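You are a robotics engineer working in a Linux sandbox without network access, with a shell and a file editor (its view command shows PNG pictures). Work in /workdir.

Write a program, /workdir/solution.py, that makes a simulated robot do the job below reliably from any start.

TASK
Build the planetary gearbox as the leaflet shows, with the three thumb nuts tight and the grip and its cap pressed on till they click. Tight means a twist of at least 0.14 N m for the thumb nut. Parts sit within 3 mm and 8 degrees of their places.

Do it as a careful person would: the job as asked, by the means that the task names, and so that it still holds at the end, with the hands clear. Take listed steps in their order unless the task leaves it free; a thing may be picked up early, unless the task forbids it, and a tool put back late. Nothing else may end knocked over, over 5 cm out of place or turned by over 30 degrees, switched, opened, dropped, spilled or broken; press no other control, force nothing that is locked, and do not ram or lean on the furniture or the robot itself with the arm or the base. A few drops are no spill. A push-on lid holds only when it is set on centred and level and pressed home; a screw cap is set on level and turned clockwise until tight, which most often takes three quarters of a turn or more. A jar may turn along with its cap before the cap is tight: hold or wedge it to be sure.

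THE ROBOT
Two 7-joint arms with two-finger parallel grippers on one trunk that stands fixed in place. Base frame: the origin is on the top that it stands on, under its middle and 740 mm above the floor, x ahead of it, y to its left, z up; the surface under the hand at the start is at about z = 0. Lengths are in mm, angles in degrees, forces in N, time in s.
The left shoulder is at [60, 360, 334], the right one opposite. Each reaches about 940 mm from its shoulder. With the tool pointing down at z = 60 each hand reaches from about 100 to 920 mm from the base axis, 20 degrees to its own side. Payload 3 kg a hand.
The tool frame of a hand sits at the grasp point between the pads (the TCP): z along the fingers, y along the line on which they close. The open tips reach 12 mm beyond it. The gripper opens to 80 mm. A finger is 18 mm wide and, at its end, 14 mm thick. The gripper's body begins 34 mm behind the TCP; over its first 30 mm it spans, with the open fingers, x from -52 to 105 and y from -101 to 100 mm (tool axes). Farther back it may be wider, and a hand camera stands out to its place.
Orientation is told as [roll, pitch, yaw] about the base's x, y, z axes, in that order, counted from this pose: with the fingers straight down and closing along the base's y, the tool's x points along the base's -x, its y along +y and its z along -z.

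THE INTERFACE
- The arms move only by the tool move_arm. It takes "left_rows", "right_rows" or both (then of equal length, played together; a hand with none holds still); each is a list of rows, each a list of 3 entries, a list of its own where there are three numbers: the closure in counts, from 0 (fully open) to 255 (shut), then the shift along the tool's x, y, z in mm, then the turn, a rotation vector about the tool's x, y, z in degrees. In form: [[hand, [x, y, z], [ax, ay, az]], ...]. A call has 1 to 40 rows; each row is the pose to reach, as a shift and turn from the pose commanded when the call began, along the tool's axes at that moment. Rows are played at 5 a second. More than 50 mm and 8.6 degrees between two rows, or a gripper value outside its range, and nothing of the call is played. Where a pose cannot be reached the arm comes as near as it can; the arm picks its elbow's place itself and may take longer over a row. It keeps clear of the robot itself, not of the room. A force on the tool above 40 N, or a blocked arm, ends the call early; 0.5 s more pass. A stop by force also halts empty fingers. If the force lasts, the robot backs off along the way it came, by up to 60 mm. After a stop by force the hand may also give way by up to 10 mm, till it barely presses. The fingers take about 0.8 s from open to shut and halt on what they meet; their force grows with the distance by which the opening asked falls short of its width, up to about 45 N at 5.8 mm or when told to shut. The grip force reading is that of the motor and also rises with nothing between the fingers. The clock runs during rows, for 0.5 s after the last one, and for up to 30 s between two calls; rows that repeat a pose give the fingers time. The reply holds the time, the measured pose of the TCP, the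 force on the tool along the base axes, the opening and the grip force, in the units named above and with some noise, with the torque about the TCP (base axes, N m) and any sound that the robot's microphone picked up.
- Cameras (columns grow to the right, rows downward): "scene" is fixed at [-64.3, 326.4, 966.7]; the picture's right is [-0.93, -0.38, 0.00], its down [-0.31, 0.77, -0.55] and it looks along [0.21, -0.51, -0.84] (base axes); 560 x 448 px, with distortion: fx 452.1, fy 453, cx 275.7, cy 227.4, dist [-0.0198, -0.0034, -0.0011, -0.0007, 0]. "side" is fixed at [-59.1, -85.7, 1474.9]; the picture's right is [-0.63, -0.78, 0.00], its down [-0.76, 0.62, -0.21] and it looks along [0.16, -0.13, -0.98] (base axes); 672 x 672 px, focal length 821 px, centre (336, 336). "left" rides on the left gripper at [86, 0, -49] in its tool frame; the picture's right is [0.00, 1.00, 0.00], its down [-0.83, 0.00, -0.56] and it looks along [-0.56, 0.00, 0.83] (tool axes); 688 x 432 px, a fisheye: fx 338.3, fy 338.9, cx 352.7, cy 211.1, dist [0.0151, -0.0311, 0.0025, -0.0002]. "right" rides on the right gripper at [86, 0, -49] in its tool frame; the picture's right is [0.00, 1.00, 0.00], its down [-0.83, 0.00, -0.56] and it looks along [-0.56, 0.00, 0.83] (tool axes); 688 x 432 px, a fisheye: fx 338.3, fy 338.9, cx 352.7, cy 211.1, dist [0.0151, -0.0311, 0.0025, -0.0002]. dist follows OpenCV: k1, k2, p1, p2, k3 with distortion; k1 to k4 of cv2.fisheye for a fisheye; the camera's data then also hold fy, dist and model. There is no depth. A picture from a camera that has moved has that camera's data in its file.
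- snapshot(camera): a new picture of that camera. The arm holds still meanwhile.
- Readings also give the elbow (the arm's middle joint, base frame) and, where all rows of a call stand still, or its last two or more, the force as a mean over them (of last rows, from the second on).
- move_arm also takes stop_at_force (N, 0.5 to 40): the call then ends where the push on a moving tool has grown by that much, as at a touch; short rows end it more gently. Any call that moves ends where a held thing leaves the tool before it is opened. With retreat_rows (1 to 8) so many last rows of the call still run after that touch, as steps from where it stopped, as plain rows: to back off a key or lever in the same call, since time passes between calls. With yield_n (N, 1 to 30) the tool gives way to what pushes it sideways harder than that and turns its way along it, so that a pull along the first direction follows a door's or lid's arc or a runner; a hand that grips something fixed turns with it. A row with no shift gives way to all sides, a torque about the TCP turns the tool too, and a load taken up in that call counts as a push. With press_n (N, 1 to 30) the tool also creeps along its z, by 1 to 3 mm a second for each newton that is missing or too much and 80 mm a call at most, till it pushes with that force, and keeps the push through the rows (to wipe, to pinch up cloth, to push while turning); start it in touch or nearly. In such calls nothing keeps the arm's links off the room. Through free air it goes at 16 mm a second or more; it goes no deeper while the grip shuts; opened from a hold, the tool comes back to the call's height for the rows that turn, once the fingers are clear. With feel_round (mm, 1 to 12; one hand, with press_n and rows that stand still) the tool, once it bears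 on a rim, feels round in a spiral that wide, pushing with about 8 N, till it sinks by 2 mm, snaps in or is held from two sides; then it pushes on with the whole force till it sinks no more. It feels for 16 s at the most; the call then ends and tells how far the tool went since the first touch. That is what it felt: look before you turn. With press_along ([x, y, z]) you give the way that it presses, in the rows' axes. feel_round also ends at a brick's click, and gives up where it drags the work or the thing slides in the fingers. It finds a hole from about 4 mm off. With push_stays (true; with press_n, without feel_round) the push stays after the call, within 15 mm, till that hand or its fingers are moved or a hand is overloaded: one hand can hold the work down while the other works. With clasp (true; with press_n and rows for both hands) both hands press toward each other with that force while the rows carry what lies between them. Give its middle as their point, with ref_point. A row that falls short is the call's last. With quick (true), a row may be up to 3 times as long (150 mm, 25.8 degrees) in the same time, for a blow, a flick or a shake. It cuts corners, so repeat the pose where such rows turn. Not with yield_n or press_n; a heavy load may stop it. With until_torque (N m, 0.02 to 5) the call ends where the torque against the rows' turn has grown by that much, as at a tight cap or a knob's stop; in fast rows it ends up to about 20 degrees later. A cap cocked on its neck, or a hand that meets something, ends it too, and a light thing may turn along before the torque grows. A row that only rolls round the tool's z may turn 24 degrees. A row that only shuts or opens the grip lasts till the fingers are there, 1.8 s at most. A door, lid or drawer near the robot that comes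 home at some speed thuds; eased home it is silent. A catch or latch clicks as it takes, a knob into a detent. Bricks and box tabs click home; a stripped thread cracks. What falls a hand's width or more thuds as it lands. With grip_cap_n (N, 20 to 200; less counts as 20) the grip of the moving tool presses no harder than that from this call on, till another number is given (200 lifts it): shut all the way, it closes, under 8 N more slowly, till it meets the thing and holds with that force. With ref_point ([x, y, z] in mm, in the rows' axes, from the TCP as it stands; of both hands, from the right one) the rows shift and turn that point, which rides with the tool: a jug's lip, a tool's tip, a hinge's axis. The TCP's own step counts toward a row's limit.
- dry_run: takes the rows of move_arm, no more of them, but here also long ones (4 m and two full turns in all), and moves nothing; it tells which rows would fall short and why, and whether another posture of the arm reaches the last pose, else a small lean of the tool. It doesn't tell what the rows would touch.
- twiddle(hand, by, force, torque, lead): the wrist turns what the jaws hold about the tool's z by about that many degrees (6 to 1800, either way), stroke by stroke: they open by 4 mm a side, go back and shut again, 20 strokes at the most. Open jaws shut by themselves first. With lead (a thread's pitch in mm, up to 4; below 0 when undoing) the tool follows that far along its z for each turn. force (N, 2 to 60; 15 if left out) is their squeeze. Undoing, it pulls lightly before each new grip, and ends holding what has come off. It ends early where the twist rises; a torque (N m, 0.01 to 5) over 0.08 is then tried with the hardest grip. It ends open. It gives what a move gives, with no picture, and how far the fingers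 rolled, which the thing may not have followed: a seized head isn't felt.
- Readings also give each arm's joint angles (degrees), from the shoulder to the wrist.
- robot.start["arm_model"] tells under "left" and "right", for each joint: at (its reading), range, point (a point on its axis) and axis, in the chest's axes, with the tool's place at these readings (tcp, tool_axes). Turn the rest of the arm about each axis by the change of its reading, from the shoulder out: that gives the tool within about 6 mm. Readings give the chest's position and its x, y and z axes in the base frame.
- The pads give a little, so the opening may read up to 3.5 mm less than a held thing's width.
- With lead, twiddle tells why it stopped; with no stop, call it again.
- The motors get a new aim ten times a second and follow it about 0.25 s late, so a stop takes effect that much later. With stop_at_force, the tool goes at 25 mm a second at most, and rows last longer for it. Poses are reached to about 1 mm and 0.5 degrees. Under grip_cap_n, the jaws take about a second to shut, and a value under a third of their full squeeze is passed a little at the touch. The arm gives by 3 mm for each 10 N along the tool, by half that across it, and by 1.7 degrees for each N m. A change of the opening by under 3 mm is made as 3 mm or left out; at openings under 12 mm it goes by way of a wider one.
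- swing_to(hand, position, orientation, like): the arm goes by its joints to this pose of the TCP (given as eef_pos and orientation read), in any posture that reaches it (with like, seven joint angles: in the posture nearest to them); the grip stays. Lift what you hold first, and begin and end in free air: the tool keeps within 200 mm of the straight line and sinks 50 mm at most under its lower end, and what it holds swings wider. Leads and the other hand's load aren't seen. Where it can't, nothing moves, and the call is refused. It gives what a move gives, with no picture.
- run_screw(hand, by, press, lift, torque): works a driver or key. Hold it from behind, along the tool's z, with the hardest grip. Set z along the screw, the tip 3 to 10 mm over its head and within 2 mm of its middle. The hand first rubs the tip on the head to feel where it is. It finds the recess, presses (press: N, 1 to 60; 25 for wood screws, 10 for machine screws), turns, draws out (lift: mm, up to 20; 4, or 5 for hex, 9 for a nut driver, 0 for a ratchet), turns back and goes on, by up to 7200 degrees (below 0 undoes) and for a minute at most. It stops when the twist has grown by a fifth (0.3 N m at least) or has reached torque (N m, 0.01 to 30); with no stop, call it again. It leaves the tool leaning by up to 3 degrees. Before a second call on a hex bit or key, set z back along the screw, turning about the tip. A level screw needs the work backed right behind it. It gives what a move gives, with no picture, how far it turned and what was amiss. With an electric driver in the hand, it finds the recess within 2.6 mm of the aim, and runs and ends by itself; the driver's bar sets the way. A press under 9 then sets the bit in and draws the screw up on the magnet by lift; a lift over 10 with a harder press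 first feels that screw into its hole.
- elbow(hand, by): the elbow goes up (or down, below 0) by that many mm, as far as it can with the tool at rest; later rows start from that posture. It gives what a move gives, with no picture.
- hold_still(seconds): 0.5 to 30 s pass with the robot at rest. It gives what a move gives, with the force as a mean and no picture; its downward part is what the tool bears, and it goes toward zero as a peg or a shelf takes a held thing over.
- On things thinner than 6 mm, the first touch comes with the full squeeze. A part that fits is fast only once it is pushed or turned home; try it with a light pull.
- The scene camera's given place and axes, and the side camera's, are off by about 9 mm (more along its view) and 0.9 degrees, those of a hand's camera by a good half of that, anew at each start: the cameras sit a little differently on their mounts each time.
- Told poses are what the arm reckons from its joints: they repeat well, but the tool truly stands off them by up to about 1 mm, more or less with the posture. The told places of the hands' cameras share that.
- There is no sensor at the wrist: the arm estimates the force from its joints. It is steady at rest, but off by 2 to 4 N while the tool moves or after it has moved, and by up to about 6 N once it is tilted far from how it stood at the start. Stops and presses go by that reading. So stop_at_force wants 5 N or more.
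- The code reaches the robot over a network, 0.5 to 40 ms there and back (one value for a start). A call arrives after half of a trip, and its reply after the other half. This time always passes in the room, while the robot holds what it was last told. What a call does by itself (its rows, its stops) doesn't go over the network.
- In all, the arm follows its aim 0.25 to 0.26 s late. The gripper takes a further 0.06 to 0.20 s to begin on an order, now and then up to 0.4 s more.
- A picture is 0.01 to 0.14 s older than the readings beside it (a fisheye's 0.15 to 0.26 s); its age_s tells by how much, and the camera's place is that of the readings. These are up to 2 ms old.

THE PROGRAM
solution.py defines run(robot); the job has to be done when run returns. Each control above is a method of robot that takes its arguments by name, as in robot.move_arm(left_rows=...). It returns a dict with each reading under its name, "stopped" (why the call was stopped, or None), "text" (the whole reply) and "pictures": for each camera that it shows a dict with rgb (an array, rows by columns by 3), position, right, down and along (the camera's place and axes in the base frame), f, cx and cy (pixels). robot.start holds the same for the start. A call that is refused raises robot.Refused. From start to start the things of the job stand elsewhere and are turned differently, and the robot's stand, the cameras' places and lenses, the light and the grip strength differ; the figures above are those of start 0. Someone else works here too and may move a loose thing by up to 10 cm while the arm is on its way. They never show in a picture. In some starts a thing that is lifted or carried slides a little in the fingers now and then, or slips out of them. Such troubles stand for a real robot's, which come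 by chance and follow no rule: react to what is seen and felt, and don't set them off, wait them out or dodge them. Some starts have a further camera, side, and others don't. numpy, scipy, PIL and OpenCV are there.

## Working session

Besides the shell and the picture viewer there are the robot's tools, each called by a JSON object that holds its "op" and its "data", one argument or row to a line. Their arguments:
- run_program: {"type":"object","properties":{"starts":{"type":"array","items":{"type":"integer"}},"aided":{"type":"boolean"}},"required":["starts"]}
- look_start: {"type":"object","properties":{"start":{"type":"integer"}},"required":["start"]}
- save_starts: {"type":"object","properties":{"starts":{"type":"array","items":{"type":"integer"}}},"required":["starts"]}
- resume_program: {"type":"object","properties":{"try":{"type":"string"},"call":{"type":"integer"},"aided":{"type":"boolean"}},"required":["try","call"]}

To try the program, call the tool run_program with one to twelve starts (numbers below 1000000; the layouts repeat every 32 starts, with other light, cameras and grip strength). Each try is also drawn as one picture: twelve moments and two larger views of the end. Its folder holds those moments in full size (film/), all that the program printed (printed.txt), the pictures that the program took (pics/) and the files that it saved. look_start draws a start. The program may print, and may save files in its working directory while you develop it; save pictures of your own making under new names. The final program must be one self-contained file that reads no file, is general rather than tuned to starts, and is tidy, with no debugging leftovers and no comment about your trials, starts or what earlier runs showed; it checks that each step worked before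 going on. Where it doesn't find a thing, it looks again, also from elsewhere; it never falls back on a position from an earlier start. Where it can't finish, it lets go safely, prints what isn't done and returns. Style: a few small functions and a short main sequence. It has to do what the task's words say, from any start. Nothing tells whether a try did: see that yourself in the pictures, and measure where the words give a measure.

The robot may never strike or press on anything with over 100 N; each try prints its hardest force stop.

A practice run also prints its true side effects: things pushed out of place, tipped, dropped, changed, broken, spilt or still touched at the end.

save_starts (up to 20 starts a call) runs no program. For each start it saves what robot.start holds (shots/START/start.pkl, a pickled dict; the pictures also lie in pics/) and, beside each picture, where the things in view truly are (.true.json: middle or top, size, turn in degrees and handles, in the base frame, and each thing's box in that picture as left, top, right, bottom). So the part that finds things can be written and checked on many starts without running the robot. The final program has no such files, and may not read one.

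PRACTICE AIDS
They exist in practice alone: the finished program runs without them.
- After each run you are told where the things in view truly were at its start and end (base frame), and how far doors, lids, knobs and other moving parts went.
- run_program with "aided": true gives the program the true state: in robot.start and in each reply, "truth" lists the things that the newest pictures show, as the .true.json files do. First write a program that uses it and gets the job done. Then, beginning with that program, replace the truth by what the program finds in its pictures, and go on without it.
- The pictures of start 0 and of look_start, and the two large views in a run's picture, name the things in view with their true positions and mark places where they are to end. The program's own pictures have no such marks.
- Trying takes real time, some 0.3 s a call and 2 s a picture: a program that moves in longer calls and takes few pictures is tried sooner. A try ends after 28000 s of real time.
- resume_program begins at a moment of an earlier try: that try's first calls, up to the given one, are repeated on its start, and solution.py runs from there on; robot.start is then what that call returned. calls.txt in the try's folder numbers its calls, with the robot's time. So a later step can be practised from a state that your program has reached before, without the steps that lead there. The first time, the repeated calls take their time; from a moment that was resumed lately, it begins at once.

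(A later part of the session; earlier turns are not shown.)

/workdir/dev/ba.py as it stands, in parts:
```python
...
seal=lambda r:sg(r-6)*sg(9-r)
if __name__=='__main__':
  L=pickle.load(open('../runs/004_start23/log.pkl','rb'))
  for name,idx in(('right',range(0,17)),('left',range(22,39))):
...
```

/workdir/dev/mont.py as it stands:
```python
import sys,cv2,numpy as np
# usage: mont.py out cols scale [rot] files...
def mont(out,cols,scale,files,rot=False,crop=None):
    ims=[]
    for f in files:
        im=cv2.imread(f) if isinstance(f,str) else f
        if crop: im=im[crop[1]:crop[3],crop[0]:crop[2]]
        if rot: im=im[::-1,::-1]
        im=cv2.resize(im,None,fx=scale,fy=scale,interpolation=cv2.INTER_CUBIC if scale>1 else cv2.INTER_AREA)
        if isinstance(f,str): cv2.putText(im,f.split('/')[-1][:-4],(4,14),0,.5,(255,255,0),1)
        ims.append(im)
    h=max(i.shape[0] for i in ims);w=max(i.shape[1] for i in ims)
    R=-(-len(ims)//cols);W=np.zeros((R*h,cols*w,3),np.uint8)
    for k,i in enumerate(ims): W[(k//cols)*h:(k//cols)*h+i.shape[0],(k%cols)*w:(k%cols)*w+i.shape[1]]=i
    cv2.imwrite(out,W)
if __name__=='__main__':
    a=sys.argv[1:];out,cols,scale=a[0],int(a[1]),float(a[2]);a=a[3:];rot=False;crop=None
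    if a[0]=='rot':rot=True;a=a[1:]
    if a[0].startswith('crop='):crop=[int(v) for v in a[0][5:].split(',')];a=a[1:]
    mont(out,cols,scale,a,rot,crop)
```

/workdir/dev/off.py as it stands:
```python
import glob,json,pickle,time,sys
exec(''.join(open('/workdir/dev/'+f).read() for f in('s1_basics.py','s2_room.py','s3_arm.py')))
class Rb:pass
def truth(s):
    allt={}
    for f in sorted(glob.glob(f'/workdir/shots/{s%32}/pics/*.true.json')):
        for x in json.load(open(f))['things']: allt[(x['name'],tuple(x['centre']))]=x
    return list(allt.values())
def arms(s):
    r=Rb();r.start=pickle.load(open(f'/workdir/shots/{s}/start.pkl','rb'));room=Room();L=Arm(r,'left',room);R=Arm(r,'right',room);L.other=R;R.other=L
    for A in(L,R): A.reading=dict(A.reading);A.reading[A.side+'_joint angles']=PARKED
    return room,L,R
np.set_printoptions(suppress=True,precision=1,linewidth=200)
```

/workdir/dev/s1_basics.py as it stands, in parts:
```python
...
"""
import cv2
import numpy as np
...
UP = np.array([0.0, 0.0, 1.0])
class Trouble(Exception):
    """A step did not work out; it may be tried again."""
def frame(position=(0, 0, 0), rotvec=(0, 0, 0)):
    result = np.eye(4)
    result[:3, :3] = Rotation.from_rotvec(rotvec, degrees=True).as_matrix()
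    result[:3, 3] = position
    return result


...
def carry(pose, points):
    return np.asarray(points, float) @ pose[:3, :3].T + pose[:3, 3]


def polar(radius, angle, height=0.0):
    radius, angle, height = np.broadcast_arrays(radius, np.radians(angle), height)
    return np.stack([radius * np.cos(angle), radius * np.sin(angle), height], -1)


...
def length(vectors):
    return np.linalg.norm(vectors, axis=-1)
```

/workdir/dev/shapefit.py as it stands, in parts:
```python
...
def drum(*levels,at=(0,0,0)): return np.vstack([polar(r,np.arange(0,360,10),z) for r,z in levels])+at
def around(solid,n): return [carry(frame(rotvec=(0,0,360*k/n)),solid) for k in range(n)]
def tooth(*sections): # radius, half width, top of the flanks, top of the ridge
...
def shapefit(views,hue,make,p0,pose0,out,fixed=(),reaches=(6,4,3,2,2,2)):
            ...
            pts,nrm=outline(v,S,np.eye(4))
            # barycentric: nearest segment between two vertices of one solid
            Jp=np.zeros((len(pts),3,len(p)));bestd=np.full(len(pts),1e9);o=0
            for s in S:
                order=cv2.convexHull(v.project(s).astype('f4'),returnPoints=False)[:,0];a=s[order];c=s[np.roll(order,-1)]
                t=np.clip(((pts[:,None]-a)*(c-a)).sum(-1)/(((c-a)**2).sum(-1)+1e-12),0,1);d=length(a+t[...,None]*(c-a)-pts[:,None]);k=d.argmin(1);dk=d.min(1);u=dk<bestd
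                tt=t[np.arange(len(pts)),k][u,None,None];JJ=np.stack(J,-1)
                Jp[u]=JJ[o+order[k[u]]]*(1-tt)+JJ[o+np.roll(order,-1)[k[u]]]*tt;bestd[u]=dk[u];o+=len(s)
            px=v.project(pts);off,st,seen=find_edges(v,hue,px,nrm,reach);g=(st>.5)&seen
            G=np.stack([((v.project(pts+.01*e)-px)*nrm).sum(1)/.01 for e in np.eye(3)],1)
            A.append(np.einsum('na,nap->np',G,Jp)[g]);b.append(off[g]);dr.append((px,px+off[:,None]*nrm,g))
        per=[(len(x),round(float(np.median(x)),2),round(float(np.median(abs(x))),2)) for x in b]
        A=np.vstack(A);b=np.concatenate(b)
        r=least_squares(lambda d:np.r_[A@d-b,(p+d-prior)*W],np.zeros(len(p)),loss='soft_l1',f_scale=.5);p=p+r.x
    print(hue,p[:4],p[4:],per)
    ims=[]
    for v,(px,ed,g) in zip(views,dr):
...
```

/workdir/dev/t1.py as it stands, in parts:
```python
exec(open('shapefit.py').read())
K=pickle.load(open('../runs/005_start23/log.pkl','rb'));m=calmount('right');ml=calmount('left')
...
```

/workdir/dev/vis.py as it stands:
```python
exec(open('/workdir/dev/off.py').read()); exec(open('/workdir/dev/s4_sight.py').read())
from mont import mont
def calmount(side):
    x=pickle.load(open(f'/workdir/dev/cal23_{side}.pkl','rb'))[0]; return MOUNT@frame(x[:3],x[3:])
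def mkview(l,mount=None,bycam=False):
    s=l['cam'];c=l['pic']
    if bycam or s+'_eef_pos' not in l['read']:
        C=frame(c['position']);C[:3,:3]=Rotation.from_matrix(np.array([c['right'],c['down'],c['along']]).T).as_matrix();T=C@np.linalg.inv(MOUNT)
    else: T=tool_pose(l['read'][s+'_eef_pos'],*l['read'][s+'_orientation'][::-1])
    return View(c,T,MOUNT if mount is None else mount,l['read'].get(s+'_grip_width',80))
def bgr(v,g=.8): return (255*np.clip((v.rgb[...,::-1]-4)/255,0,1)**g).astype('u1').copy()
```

View /tmp/m1.png

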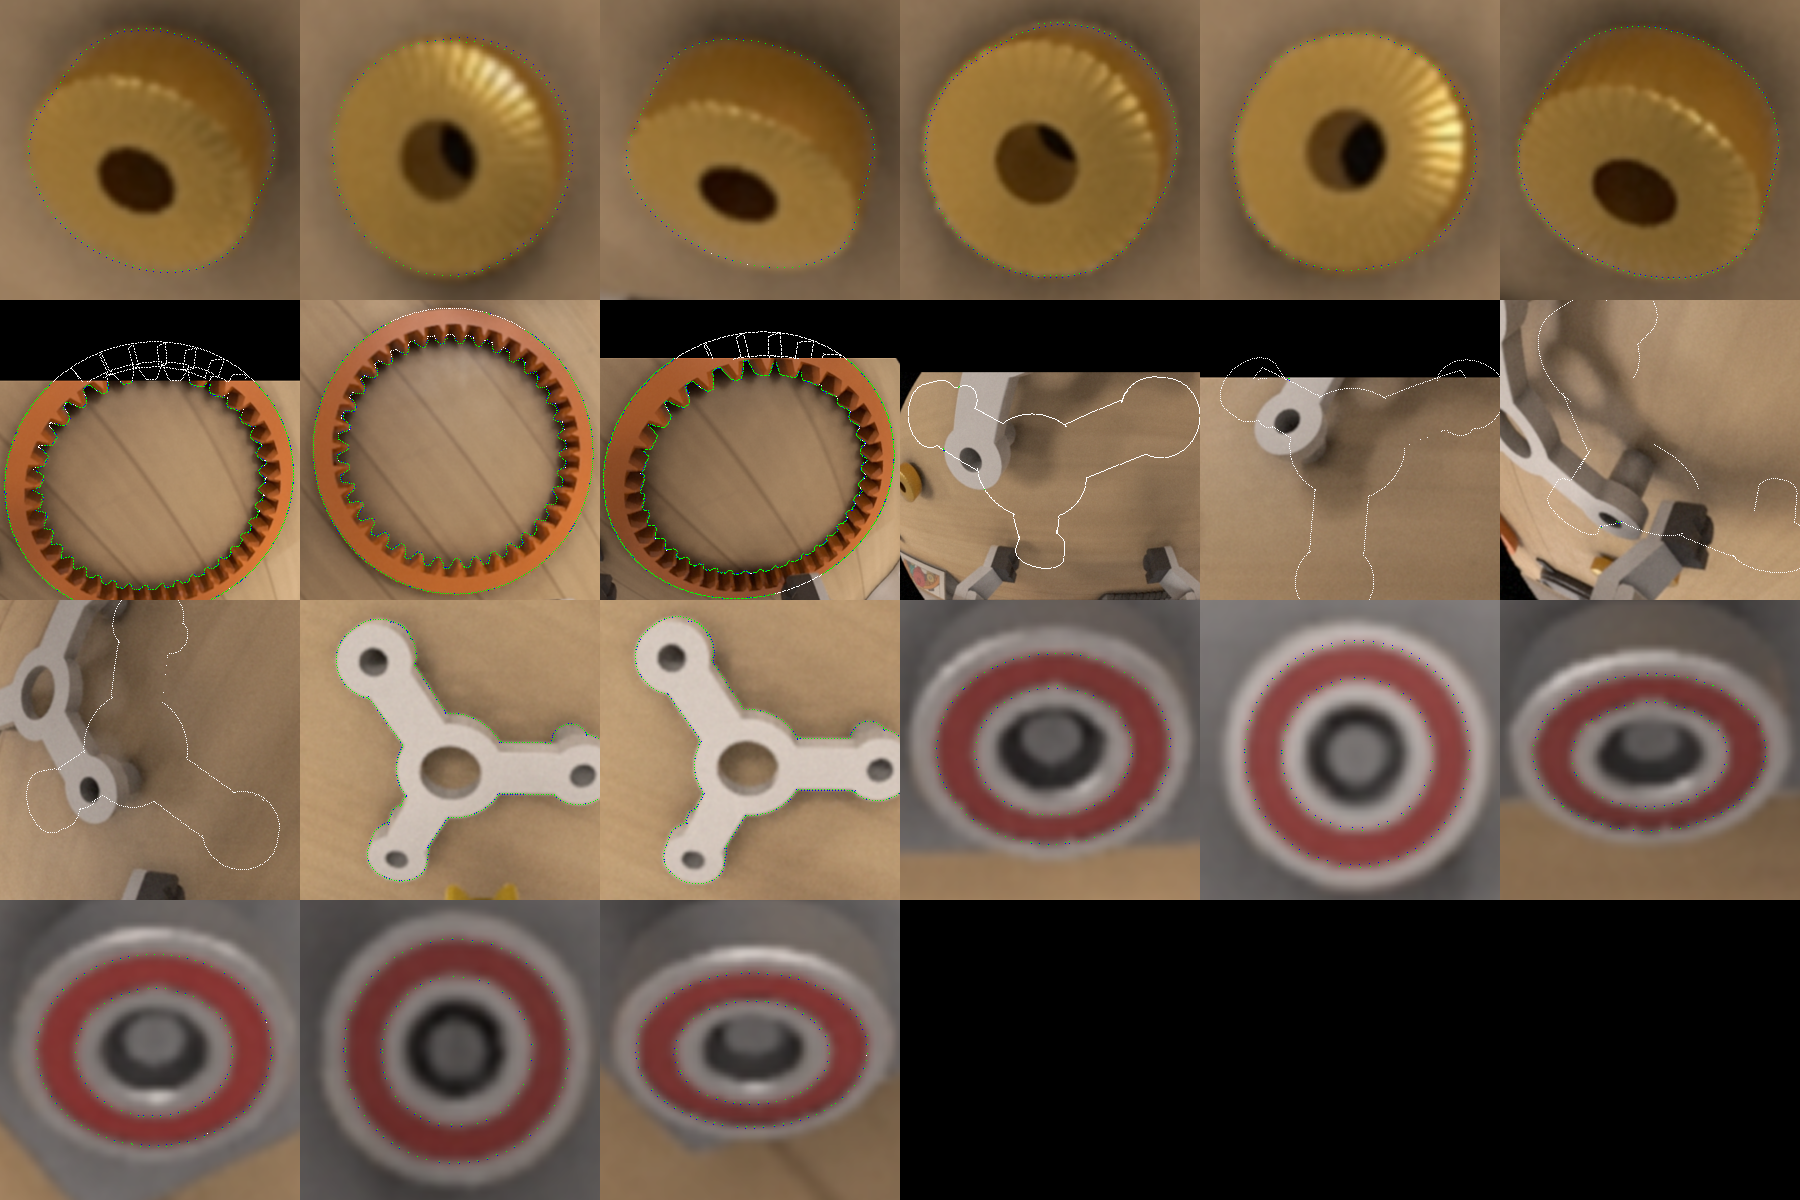

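```bash
cd /workdir/dev
cat > s4_sight.py <<'E'
# ---------------------------------------------------------------- pictures

def ramp(values, none, full):
    return np.clip((values - none) / (full - none), 0, 1)


HUES = {  # how much a pixel looks like each colour, from its redness, blueness and brightness against the wood's
    "teal": lambda red, blue, light: ramp(red, -0.25, -0.75),
    "red": lambda red, blue, light: ramp(red, 0.1, 0.5) * ramp(blue + 0.4 * red, -0.05, 0.1),
    "pink": lambda red, blue, light: ramp(red, -0.14, 0.16) * ramp(blue, 0.1, 0.2),
    "yellow": lambda red, blue, light: ramp(blue, -0.1, -0.45) * ramp(red + 0.25 * blue, 0.2, 0.1),
    "orange": lambda red, blue, light: ramp(red, 0.1, 0.35) * ramp(blue + 0.4 * red, 0.15, 0.0),
    "white": lambda red, blue, light: ramp(blue, 0.06, 0.2) * ramp(abs(red + 0.14), 0.25, 0.15) * ramp(light, 0.4, 0.55),
    "steel": lambda red, blue, light: ramp(light, 0.35, 0.75) * ramp(blue, 0.05, 0.15),
    "black": lambda red, blue, light: ramp(light - np.clip(blue, 0, 0.25), 0.55, 0.3) * ramp(abs(red + 0.05), 0.4, 0.3),
}


def pick(image, pixels):
    """An image's values at these places (column, row); zero outside it."""
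    places = pixels.reshape(-1, pixels.shape[-2], 2).astype(np.float32)
    return cv2.remap(image, places, None, cv2.INTER_LINEAR).reshape(pixels.shape[:-1] + image.shape[2:])


def hand_solids(opening):
    """The fingers and the gripper's body, as its camera sees them."""
    half = opening / 2
    knee = block((-11, 11), (half + 11, half + 27), [-27])
    finger = [block((-10, 10), (half - 1, half + 15), (-11, 11)),
              np.vstack([block((-10, 10), (half + 2, half + 15), [-9]), knee]),
              np.vstack([knee, block((-13, 13), (half + 5, half + 30), [-38])])]
    body = [block((-20, 20), (y, y + 25), (-60, -34)) for y in range(-100, 100, 25)]
    return finger + [solid * [1, -1, 1] for solid in finger] + body


class View:
    """A picture from a hand camera, with the tool's pose and the camera's mount."""

    def __init__(self, picture, tool, mount, opening):
        self.tool, self.mount = tool, mount
        self.focus = np.array([picture["f"], picture["fy"]])
        self.centre = np.array([picture["cx"], picture["cy"]])
        self.lens = np.r_[picture["dist"][::-1], 1]
        self.rgb = cv2.GaussianBlur(picture["rgb"].astype(np.float32), (0, 0), 0.7) + 4
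        green = self.rgb[..., 1]
        red, blue = np.log(self.rgb[..., 0] / green), np.log(self.rgb[..., 2] / green)
        wood = ndimage.binary_erosion((abs(red - 0.24) < 0.16) & (abs(blue + 0.42) < 0.25) & (green > 50), iterations=3)
        if wood.sum() < 500:
            raise Trouble("the picture does not show the table")
        self.tones = red - np.median(red[wood]), blue - np.median(blue[wood]), green / np.median(green[wood])
        self.hues = {}
        rows, columns = np.indices(green.shape)
        in_lens = np.hypot(columns - self.centre[0], rows - self.centre[1]) < 1.02 * self.focus[0]
        self.clear = (in_lens * (1 - self.cover(hand_solids(opening), tool))).astype(np.float32)

    def hue(self, name):
        if name not in self.hues:
            self.hues[name] = HUES[name](*self.tones).astype(np.float32) * self.clear
        return self.hues[name]

    def project(self, points, nudge=np.eye(4)):
        local = carry(np.linalg.inv(self.tool @ self.mount @ nudge), points)
        aside = length(local[..., :2]) + 1e-9
        angle = np.minimum(np.arctan2(aside, local[..., 2]), 1.5)
        return local[..., :2] * (angle * np.polyval(self.lens, angle ** 2) / aside)[..., None] * self.focus + self.centre

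    def cover(self, solids, pose):
        """The pixels that these convex solids fill."""
        image = np.zeros(self.rgb.shape[:2], np.uint8)
        for solid in solids:
            corners = np.round(16 * self.project(carry(pose, solid))).astype(np.int32)
            cv2.fillConvexPoly(image, cv2.convexHull(corners), 1, shift=4)
        return image


def contrast(inside, margin):
    """A filter that takes the mean round a shape from the mean in it."""
    band = cv2.dilate(inside, cv2.getStructuringElement(cv2.MORPH_ELLIPSE, (2 * margin + 1,) * 2)) - inside
    return (inside / max(inside.sum(), 1) - band / max(band.sum(), 1)).astype(np.float32)


def spots(view, kind, grid):
    """Places on a grid over the table where the picture may show such a part, the likeliest first."""
    step = length(grid[1, 0] - grid[0, 0])
    plan = pick(view.hue(kind.hue), view.project(grid + (kind.rest + kind.waist) * UP))
    size = int(kind.radius / step) + 6
    inside = np.zeros((2 * size + 1,) * 2, np.uint8)
    cv2.circle(inside, (size, size), round(kind.blob[1] / step), 1, -1)
    if kind.blob[0]:
        cv2.circle(inside, (size, size), int(kind.blob[0] / step), 0, -1)
    score = cv2.filter2D(plan, -1, contrast(inside, 4), borderType=cv2.BORDER_CONSTANT)
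    peaks = (score == ndimage.maximum_filter(score, int(kind.radius / step) + 3)) & (score > 0.12)
    return grid[peaks][np.argsort(-score[peaks])] + kind.rest * UP


def align(view, kind, pose, reach):
    """Slides the model by up to that many mm, and turns it, till it covers its colour best."""
    middle = carry(pose, kind.waist * UP)
    rates = (view.project(middle + np.eye(3)[:2]) - view.project(middle)).T
    pad = int(reach * length(rates).max()) + 2
    image = cv2.copyMakeBorder(view.hue(kind.hue) + 0.3 * (1 - view.clear), *[pad] * 4, cv2.BORDER_CONSTANT, value=0.3)
    best = (-1, pose)
    for yaw in np.linspace(0, kind.period, kind.trials, endpoint=False):
        turned = pose @ frame(rotvec=yaw * UP)
        template = contrast(view.cover(kind.solids, turned), 3)
        x, y, width, height = cv2.boundingRect((template != 0).astype(np.uint8))
        if width:
            scores = cv2.matchTemplate(image[y:y + height + 2 * pad, x:x + width + 2 * pad],
                                       template[y:y + height, x:x + width], cv2.TM_CCORR)
            _, score, _, place = cv2.minMaxLoc(scores)
            shift = np.linalg.lstsq(rates, np.subtract(place, pad), rcond=0.05)[0]
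            best = max(best, (score, frame([*shift, 0]) @ turned), key=lambda found: found[0])
    return best[1]


def outline(view, solids, pose):
    """Points on the silhouette of convex solids, in their own frame, and the way out of it in the picture."""
    points, normals = [], []
    for solid in solids:
        corners = view.project(carry(pose, solid))
        order = cv2.convexHull(corners.astype(np.float32), returnPoints=False)[:, 0]
        sides = corners[np.roll(order, -1)] - corners[order]
        ends = np.r_[0, np.cumsum(length(sides))]
        side, share = np.divmod(np.interp(np.arange(0, ends[-1], 2), ends, np.arange(len(ends))), 1)
        side = side.astype(int) % len(order)
        points.append(solid[order[side]] * (1 - share[:, None]) + solid[np.roll(order, -1)[side]] * share[:, None])
        normals.append(sides[side, ::-1] * [1, -1] / length(sides[side])[:, None])
    points, normals = np.vstack(points), np.vstack(normals)
    beyond = view.project(carry(pose, points))[:, None] + normals[:, None] * [[2], [3.5]]
    outer = pick(view.cover(solids, pose).astype(np.float32), beyond).max(1) < 0.6
    return points[outer], normals[outer]


def find_edges(view, kind, pose, reach):
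    """The points of the model's outline near which its colour ends, with those edges and their normals.

    Also counts the points that are in sight and those that lie right on an edge.
    """
    points, normals = outline(view, kind.solids, pose)
    if not len(points):
        return points, normals, normals, np.zeros(2)
    pixels = view.project(carry(pose, points))
    steps = np.arange(-reach - 2, reach + 2.1, 0.5)
    probes = pixels[:, None] + steps[:, None] * normals[:, None]
    likeness, colour, clear = (pick(image, probes) for image in (view.hue(kind.hue), view.rgb, view.clear))
    clear = np.minimum(clear[:, :-8], clear[:, 8:]) > 0.9
    fall = (likeness[:, :-8] - likeness[:, 8:]) * clear
    slope = length(colour[:, 3:-5] - colour[:, 5:-3]) * ramp(fall, 0.1, 0.6) * (1 - 0.5 * (steps[4:-4] / reach) ** 2)
    best = slope.argmax(1)
    weights = (slope * (abs(np.arange(slope.shape[1]) - best[:, None]) < 3)) ** 3 + 1e-12
    offsets = weights @ steps[4:-4] / weights.sum(1)
    seen = clear[:, clear.shape[1] // 2]
    good = seen & (fall[np.arange(len(best)), best] > 0.25)
    counts = np.array([seen.sum(), (good & (abs(offsets) < 1.3)).sum()])
    return points[good], (pixels + offsets[:, None] * normals)[good], normals[good], counts


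def fit(views, kind, pose, slack, reaches=(5, 3, 2), pivot=None, mount_slack=None):
    """Moves the model till its outline lies on the pictures' edges; returns the pose and the share that does.

    The slack tells how freely it shifts and turns in the pivot's axes; with mount_slack the camera's mount gives too.
    """
    pivot = pose if pivot is None else pivot
    slack = np.r_[slack, np.zeros(6) if mount_slack is None else mount_slack]
    free, change = slack > 0, np.zeros(12)

    def moved(values):
        change[free] = values
        return pivot @ frame(change[:3], change[3:6]) @ np.linalg.inv(pivot) @ pose, frame(change[6:9], change[9:])

    def misses(values):
        trial, nudge = moved(values)
        return np.concatenate([((view.project(carry(trial, points), np.linalg.inv(nudged) @ nudge) - edges) * normals).sum(1)
                               for view, (points, edges, normals, _) in zip(views, found)] + [values / slack[free]])

    current, nudged = moved(change[free])
    for reach in reaches:
        found = [find_edges(view, kind, current, reach) for view in views]
        current, nudge = moved(least_squares(misses, change[free], loss="soft_l1", f_scale=0.5, max_nfev=8).x)
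        for view in views:
            view.mount = view.mount @ np.linalg.inv(nudged) @ nudge
        nudged = nudge
    counts = np.array([find_edges(view, kind, current, 2)[3] for view in views])
    return current, counts[:, 1] / np.maximum(counts[:, 0], 25)
E
cat > s2b_parts.py <<'E'
# ---------------------------------------------------------------- the parts, as sets of convex solids

def block(x, y, z):
    return np.array(np.meshgrid(x, y, z), float).reshape(3, -1).T


def drum(*rims, at=(0, 0, 0)):
    """A round solid through these rims (radius, height)."""
    return np.vstack([polar(radius, np.arange(0, 360, 10), height) for radius, height in rims]) + at


def around(count, *solids):
    return [carry(frame(rotvec=360 * k / count * UP), solid) for k in range(count) for solid in solids]


def hoop(inner, outer, heights, count):
    return around(count, np.vstack([polar(r, np.array([-180, 0, 180]) / count, z) for r in (inner, outer) for z in heights]))


def tooth(*sections):
    """A gear's tooth through these sections (radius, half its width), from root to tip; both its ends are ridged."""
    flanks = [block([radius], (-half, half), (2.3, 11.6)) for radius, half in sections]
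    return np.vstack(flanks + [block([sections[0][0], sections[1][0]], [0], (0, 14.2))])


@dataclass(eq=False)
class Kind:
    name: str
    hue: str
    solids: list
    radius: float
    height: float
    waist: float           # the height at which it shows widest from above
    blob: tuple            # the inner and outer radius of its colour there
    period: float = 360    # it looks the same when turned by this
    trials: int = 1        # how many turns to try within the period
    rest: float = 0        # the height of its underside where it is laid out


GEAR = [drum((17, 0), (17, 14))] + around(12, tooth((16, 3.2), (21.3, 2.2), (23.8, 0.7)))
LUGS = polar(96.17, np.arange(45, 360, 90))
BASE = Kind("base", "black", [drum((82.5, 0), (82.5, 17))] + around(4, carry(frame(rotvec=45 * UP), block((80, 102), (-9, 9), (0, 5)))),
            102, 60, 12, (0, 82), 90, 18)
SCREWS = Kind("screws", "steel", [drum((3.3, 7), at=lug) for lug in LUGS], 102, 7, 7, (0, 0))
BEARING = Kind("bearing", "pink", hoop(6.1, 9.1, [7], 18), 11, 7, 7, (5, 9), rest=15)
SUN = Kind("sun gear", "yellow", GEAR + [drum((9, 14), (9, 32.4)), drum((5.9, 32), (5.9, 43.6), (4.9, 45))],
           24, 45, 9, (0, 20), 30, 6)
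PLANET = Kind("planet gear", "teal", GEAR + [drum((12.9, 14), (12.9, 23.8))], 24, 24, 11, (0, 20), 30, 6)
RING = Kind("ring gear", "orange", hoop(67, 77, (0, 14.6), 36) + around(36, tooth((68, 4.5), (63, 2.6), (60.5, 1.25))),
            77, 15, 10, (64, 77), 10, 5)
BRIDGE = Kind("bridge", "white", [drum((17.1, 18), (17.1, 26))] + around(
    3, drum((11.1, 18), (11.1, 26), at=(42, 0, 0)), drum((6.6, 0), (6.6, 18), at=(42, 0, 0)), block((0, 42), (-7.3, 7.3), (18, 26))),
    53, 26, 23, (0, 30), 120, 20)
NUT = Kind("thumb nut", "yellow", [drum((12.3, 3.8), (12.3, 13.3), (11, 14)), drum((7, 0), (7, 4))], 12.5, 14, 9, (0, 12))
GRIP = Kind("grip", "red", [drum((23.1, 15.3), (23.1, 26.4)), drum((10, 0), (10, 16)), drum((6, 26), (6, 35))]
            + around(12, np.vstack([block([21], (-6.3, 6.3), (15.3, 26.4)), block([23.9], (-2.4, 2.4), (15.3, 26.4))])),
            24, 35, 22, (0, 23), 30, 6)
CAP = Kind("cap", "black", [drum((10.95, 0), (10.95, 10.6), (7.5, 14.4))], 11, 15, 8, (0, 11))


E
sed -i 's/^import cv2/from dataclasses import dataclass\n\nimport cv2/' s1_basics.py
sed -i "s#exec(open('/workdir/dev/s4_sight.py').read())#exec(open('/workdir/dev/s2b_parts.py').read()); exec(open('/workdir/dev/s4_sight.py').read())#" vis.py
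cat >> vis.py <<'E'
NAMES={'skate bearing':BEARING,'sun gear':SUN,'planet gear':PLANET,'ring gear':RING,'three-armed bridge':BRIDGE,'thumb nut':NUT,'hand grip':GRIP,'centre cap':CAP}
def draw(im,v,kind,pose,col=(0,255,0),k=1):
    pts,_=outline(v,kind.solids,pose)
    for q in v.project(carry(pose,pts)): cv2.circle(im,tuple(((q+.5)*k-.5).round().astype(int).tolist()),0,col,-1)
def closeup(v,kind,pose,size=300,text=''):
    pts,_=outline(v,kind.solids,pose);px=v.project(carry(pose,pts));px=px[(px>0).all(1)&(px<[688,432]).all(1)]
    if not len(px): px=np.array([[0,0],[688,432]])
    c=(px.min(0)+px.max(0))/2;h=max(np.ptp(px,axis=0))/2+14;k=size/(2*h)
    M=np.array([[k,0,size/2-k*c[0]],[0,k,size/2-k*c[1]]]);im=cv2.warpAffine(bgr(v),M,(size,size),flags=cv2.INTER_CUBIC)
    for q in px: cv2.circle(im,tuple((M@[*q,1]).round().astype(int).tolist()),0,(0,255,0),-1)
    cv2.putText(im,text,(2,12),0,.42,(255,255,0));return im
E
cat > t3.py <<'E'
exec(open('vis.py').read())
np.set_printoptions(precision=2)
grid=np.stack(np.meshgrid(np.arange(-60,640,2.),np.arange(-680,680,2.),[0.],indexing='ij'),-1)[:,:,0]
stats={};bad=[]
for s in (37,39,47,53,63,48):
    T=truth(s);t0=time.time();lf=[t for t in T if 'leaflet' in t['name']][0]['centre']
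    for l in pickle.load(open(f'../runs/009_start{s}/log.pkl','rb')):
        v=mkview(l)
        for n,kind in list(NAMES.items())+[('base',BASE)]:
            for p in spots(v,kind,grid)[:8]:
                if p[0]>lf[0]-100 and abs(p[1]-lf[1])<260: continue
                pose=align(v,kind,frame(p),8 if kind.radius<50 else 25)
                pose,q=fit([v],kind,pose,[10,10,0,0,0,5*(kind.trials>1)],(3,2))
                d=min([length(np.array(t['centre'][:2])-pose[:2,3]) for t in T if t['name']==n]+[999]) if n!='base' else (0 if abs(pose[0,3]-340)<50 and abs(pose[1,3])<230 else 999)
                ok=d<20;stats.setdefault((n,ok),[]).append(round(float(q[0]),2))
                if (not ok and q[0]>.45) or (ok and q[0]<.5): bad.append(closeup(v,kind,pose,150,f'{s} {n[:7]} {int(ok)} {q[0]:.2f}'))
    print(s,time.time()-t0)
for k,v in sorted(stats.items()): print(k,len(v),sorted(v)[:12] if k[1] else sorted(v)[::-1][:12])
print(len(bad));mont('/tmp/m1.png',12,1,bad[:96])
E
python3 t3.py
```

```text
Traceback (most recent call last):
  File "/workdir/dev/t3.py", line 6, in <module>
    T=truth(s);t0=time.time();lf=[t for t in T if 'leaflet' in t['name']][0]['centre']
                                 ~~~~~~~~~~~~~~~~~~~~~~~~~~~~~~~~~~~~~~~~^^^
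IndexError: list index out of range
```

View /tmp/m1.png

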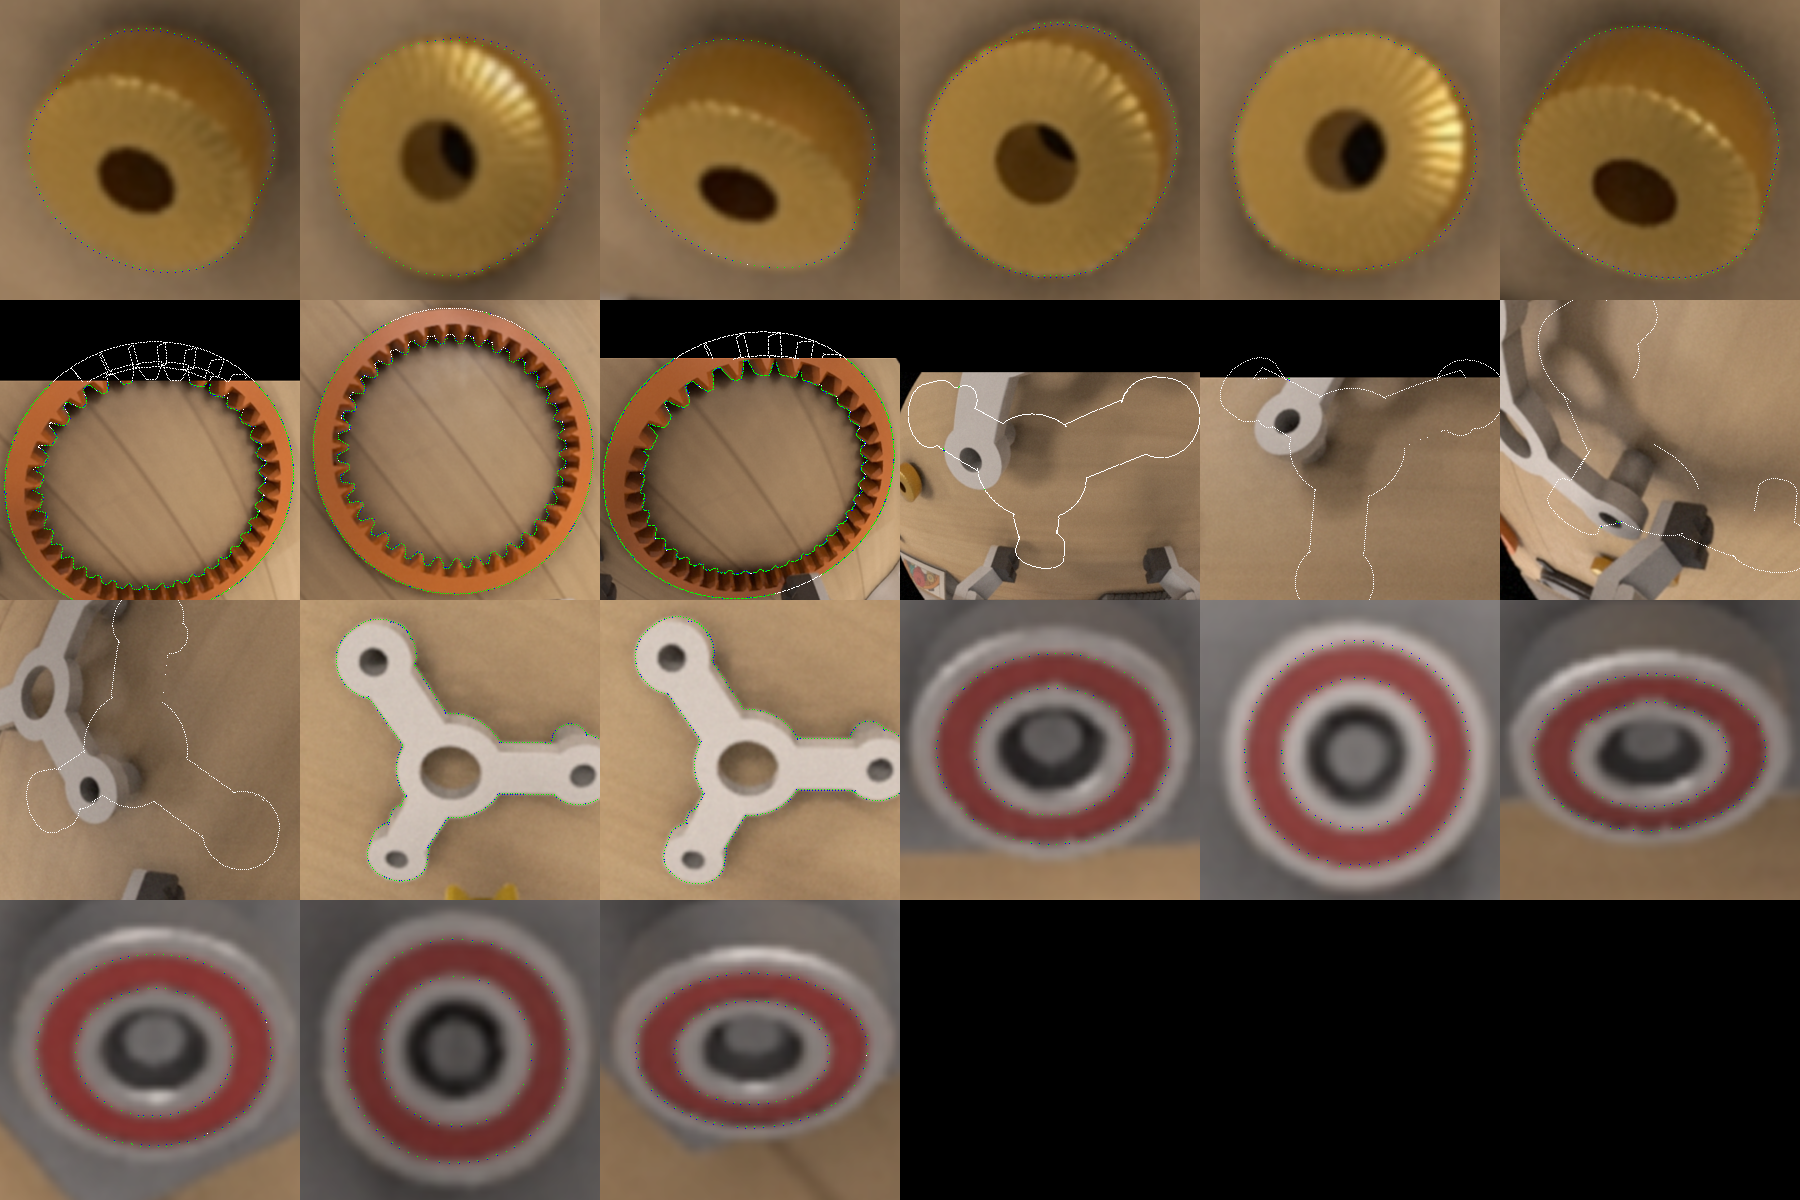

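```bash
cd /workdir/dev; sed -i "s/lf=\[t for t in T if 'leaflet' in t\['name'\]\]\[0\]\['centre'\]/lf=([t['centre'] for t in T if 'leaflet' in t['name']]+[[620,0]])[0]/" t3.py; rm /tmp/m1.png; python3 t3.py
```

```text
37 12.821496963500977
39 10.71742582321167
47 12.42663860321045
53 10.161962747573853
63 10.760245084762573
48 8.855918645858765
('base', False) 155 [0.92, 0.91, 0.59, 0.45, 0.44, 0.44, 0.44, 0.43, 0.43, 0.42, 0.37, 0.36]
('base', True) 35 [0.26, 0.28, 0.29, 0.3, 0.33, 0.35, 0.36, 0.36, 0.37, 0.38, 0.39, 0.4]
('centre cap', np.False_) 207 [1.0, 0.79, 0.77, 0.76, 0.73, 0.73, 0.73, 0.72, 0.7, 0.7, 0.7, 0.69]
('centre cap', np.True_) 24 [0.61, 0.68, 0.72, 0.72, 0.8, 0.88, 0.92, 0.92, 0.96, 0.96, 1.0, 1.0]
('hand grip', np.False_) 3 [0.97, 0.26, 0.18]
('hand grip', np.True_) 25 [0.72, 0.96, 0.96, 0.96, 0.97, 0.97, 0.98, 0.99, 0.99, 0.99, 0.99, 1.0]
('planet gear', np.False_) 35 [1.0, 0.98, 0.98, 0.92, 0.37, 0.37, 0.36, 0.35, 0.35, 0.33, 0.33, 0.33]
('planet gear', np.True_) 81 [0.12, 0.16, 0.52, 0.71, 0.72, 0.73, 0.76, 0.8, 0.8, 0.8, 0.82, 0.83]
('ring gear', np.False_) 2 [1.0, 0.89]
('ring gear', np.True_) 28 [0.62, 0.63, 0.66, 0.68, 0.74, 0.78, 0.83, 0.84, 0.84, 0.88, 0.88, 0.91]
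('skate bearing', np.False_) 91 [0.52, 0.51, 0.48, 0.46, 0.4, 0.4, 0.39, 0.39, 0.38, 0.38, 0.37, 0.37]
('skate bearing', np.True_) 96 [0.2, 0.28, 0.32, 0.32, 0.47, 0.47, 0.55, 0.56, 0.56, 0.57, 0.6, 0.61]
('sun gear', np.False_) 152 [0.92, 0.73, 0.56, 0.52, 0.44, 0.44, 0.44, 0.44, 0.44, 0.4, 0.39, 0.33]
('sun gear', np.True_) 23 [0.79, 0.82, 0.84, 0.85, 0.88, 0.92, 0.94, 0.94, 0.94, 0.94, 0.95, 0.96]
('three-armed bridge', np.False_) 207 [1.0, 0.98, 0.9, 0.89, 0.87, 0.51, 0.47, 0.46, 0.43, 0.41, 0.41, 0.4]
('three-armed bridge', np.True_) 5 [0.91, 0.91, 0.97, 1.0, 1.0]
('thumb nut', np.False_) 82 [0.96, 0.77, 0.72, 0.71, 0.67, 0.6, 0.55, 0.54, 0.53, 0.53, 0.52, 0.52]
('thumb nut', np.True_) 60 [0.52, 0.56, 0.68, 0.72, 0.72, 0.76, 0.77, 0.77, 0.81, 0.84, 0.84, 0.84]
201
```

View /tmp/m1.png

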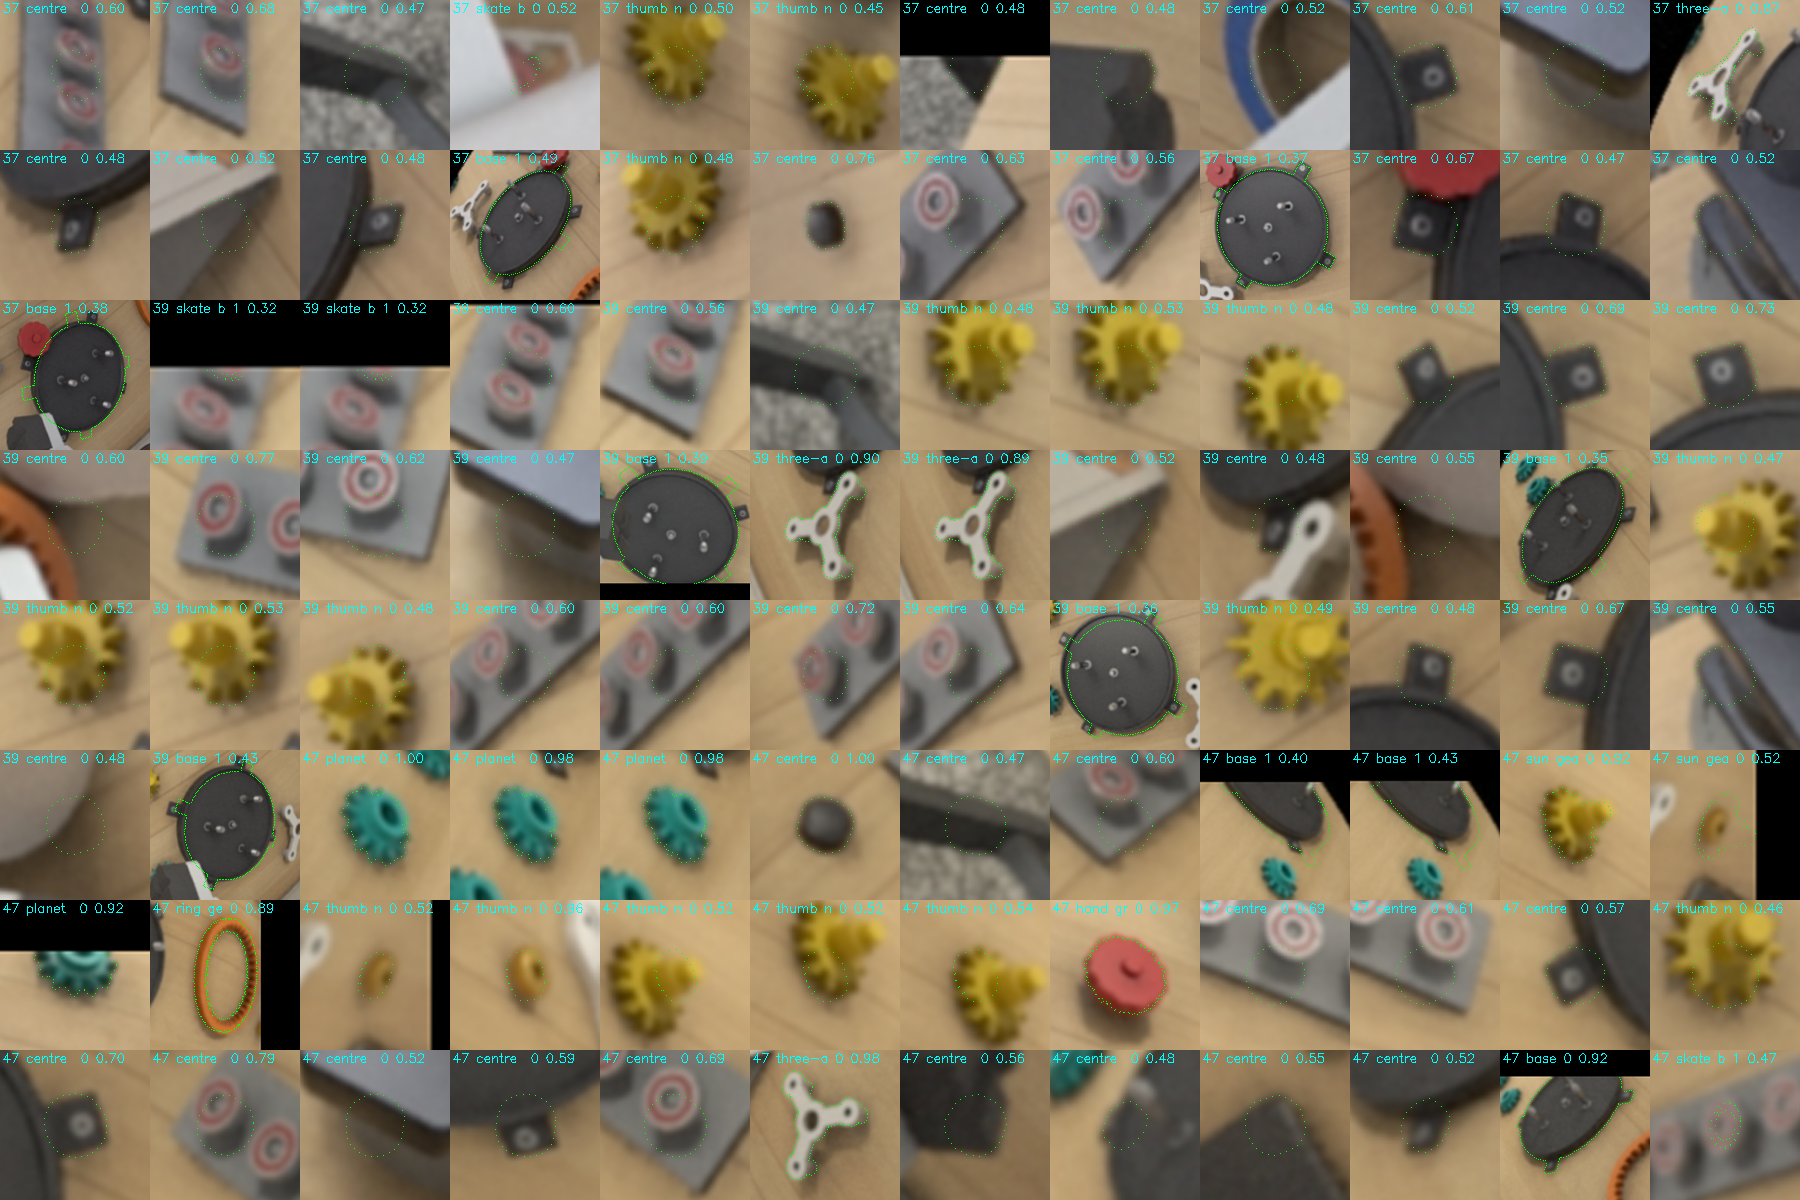

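```bash
cd /workdir/dev; cat > t2.py <<'E'
exec(open('vis.py').read())
_o=outline
exec(open('shapefit.py').read().split('\n',1)[1].replace('def around(solid,n)','def around_(solid,n)').replace('def drum(','def drum_(').replace('def tooth(','def tooth_(').replace("off,st,seen=find_edges(v,hue,px,nrm,reach)","off,st,seen=old_edges(v,hue,px,nrm,reach)"))
def old_edges(view, hue, pixels, normals, reach):
    steps = np.arange(-reach - 2, reach + 2.1, 0.5)
    probes = pixels[:, None] + steps[:, None] * normals[:, None]
    likeness, colour = pick(view.hue(hue), probes), pick(view.rgb, probes)
    fall = ramp(likeness[:, :-8] - likeness[:, 8:], 0.1, 0.6)
    slope = length(colour[:, 3:-5] - colour[:, 5:-3]) * fall * (1 - 0.5 * (steps[4:-4] / reach) ** 2)
    best = slope.argmax(1)
    weights = (slope * (abs(np.arange(slope.shape[1]) - best[:, None]) < 3)) ** 3 + 1e-12
    seen = pick(view.clear, pixels[:, None] + normals[:, None] * [[-2], [2]]).min(1) > 0.9
    return weights @ steps[4:-4] / weights.sum(1), fall[np.arange(len(best)), best], seen
if __name__=='__main__':
  K=pickle.load(open('../runs/004_start23/log.pkl','rb'));m=calmount('right')
  x,pts,obs=pickle.load(open('cal23_right.pkl','rb'));c=pts[:4].mean(0);print(pts)
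  vs=[mkview(K[i],m,True) for i in (0,2,4,6,9,12,14,16)];out=[]
  shapefit(vs,'black',lambda r0,h0,r1,h1,l,w,h:[drum((r0,0),(r0,h0)),drum((r1,0),(r1,h1))]+around(4,carry(frame(rotvec=45*UP),block((80,l),(-w,w),(0,h)))),[86,12,82.5,17,104,9,5],[c[0],c[1],0,0],out,fixed=[2],reaches=(10,6,4,3,2,2))
  shapefit(vs,'steel',lambda R,r,z:[drum((r,z),at=l) for l in polar(R,np.arange(45,360,90))],[96.17,3.3,7],[c[0],c[1],0,0],out,fixed=[2],reaches=(3,2,2))
  mont('/tmp/m1.png',4,1.5,out[:8])
E
python3 t2.py
```

```text
[[ 408.47   74.47    6.  ]
 [ 271.71   68.48    7.29]
 [ 271.89  -67.36    6.71]
 [ 408.47  -58.47    6.  ]
 [ 231.77 -148.25   21.68]
 [ 233.86 -184.56   21.31]]
black [339.76   0.85   0.     0.13] [ 85.49  14.98  85.37  15.19 103.53   9.66   4.68] [(916, 0.31, 0.54), (711, 0.0, 0.39), (831, 0.35, 0.5), (746, -0.28, 0.35), (789, -0.11, 0.19), (652, -0.27, 0.28), (892, 0.48, 0.52), (725, 0.11, 0.27)]
steel [339.81   1.4    0.     0.1 ] [96.1   3.2   7.05] [(43, 0.4, 0.82), (33, 0.8, 0.8), (32, 0.25, 0.69), (36, 0.56, 0.67), (43, 0.73, 0.78), (21, 0.08, 0.52), (42, 0.34, 0.87), (39, 0.47, 0.66)]
```

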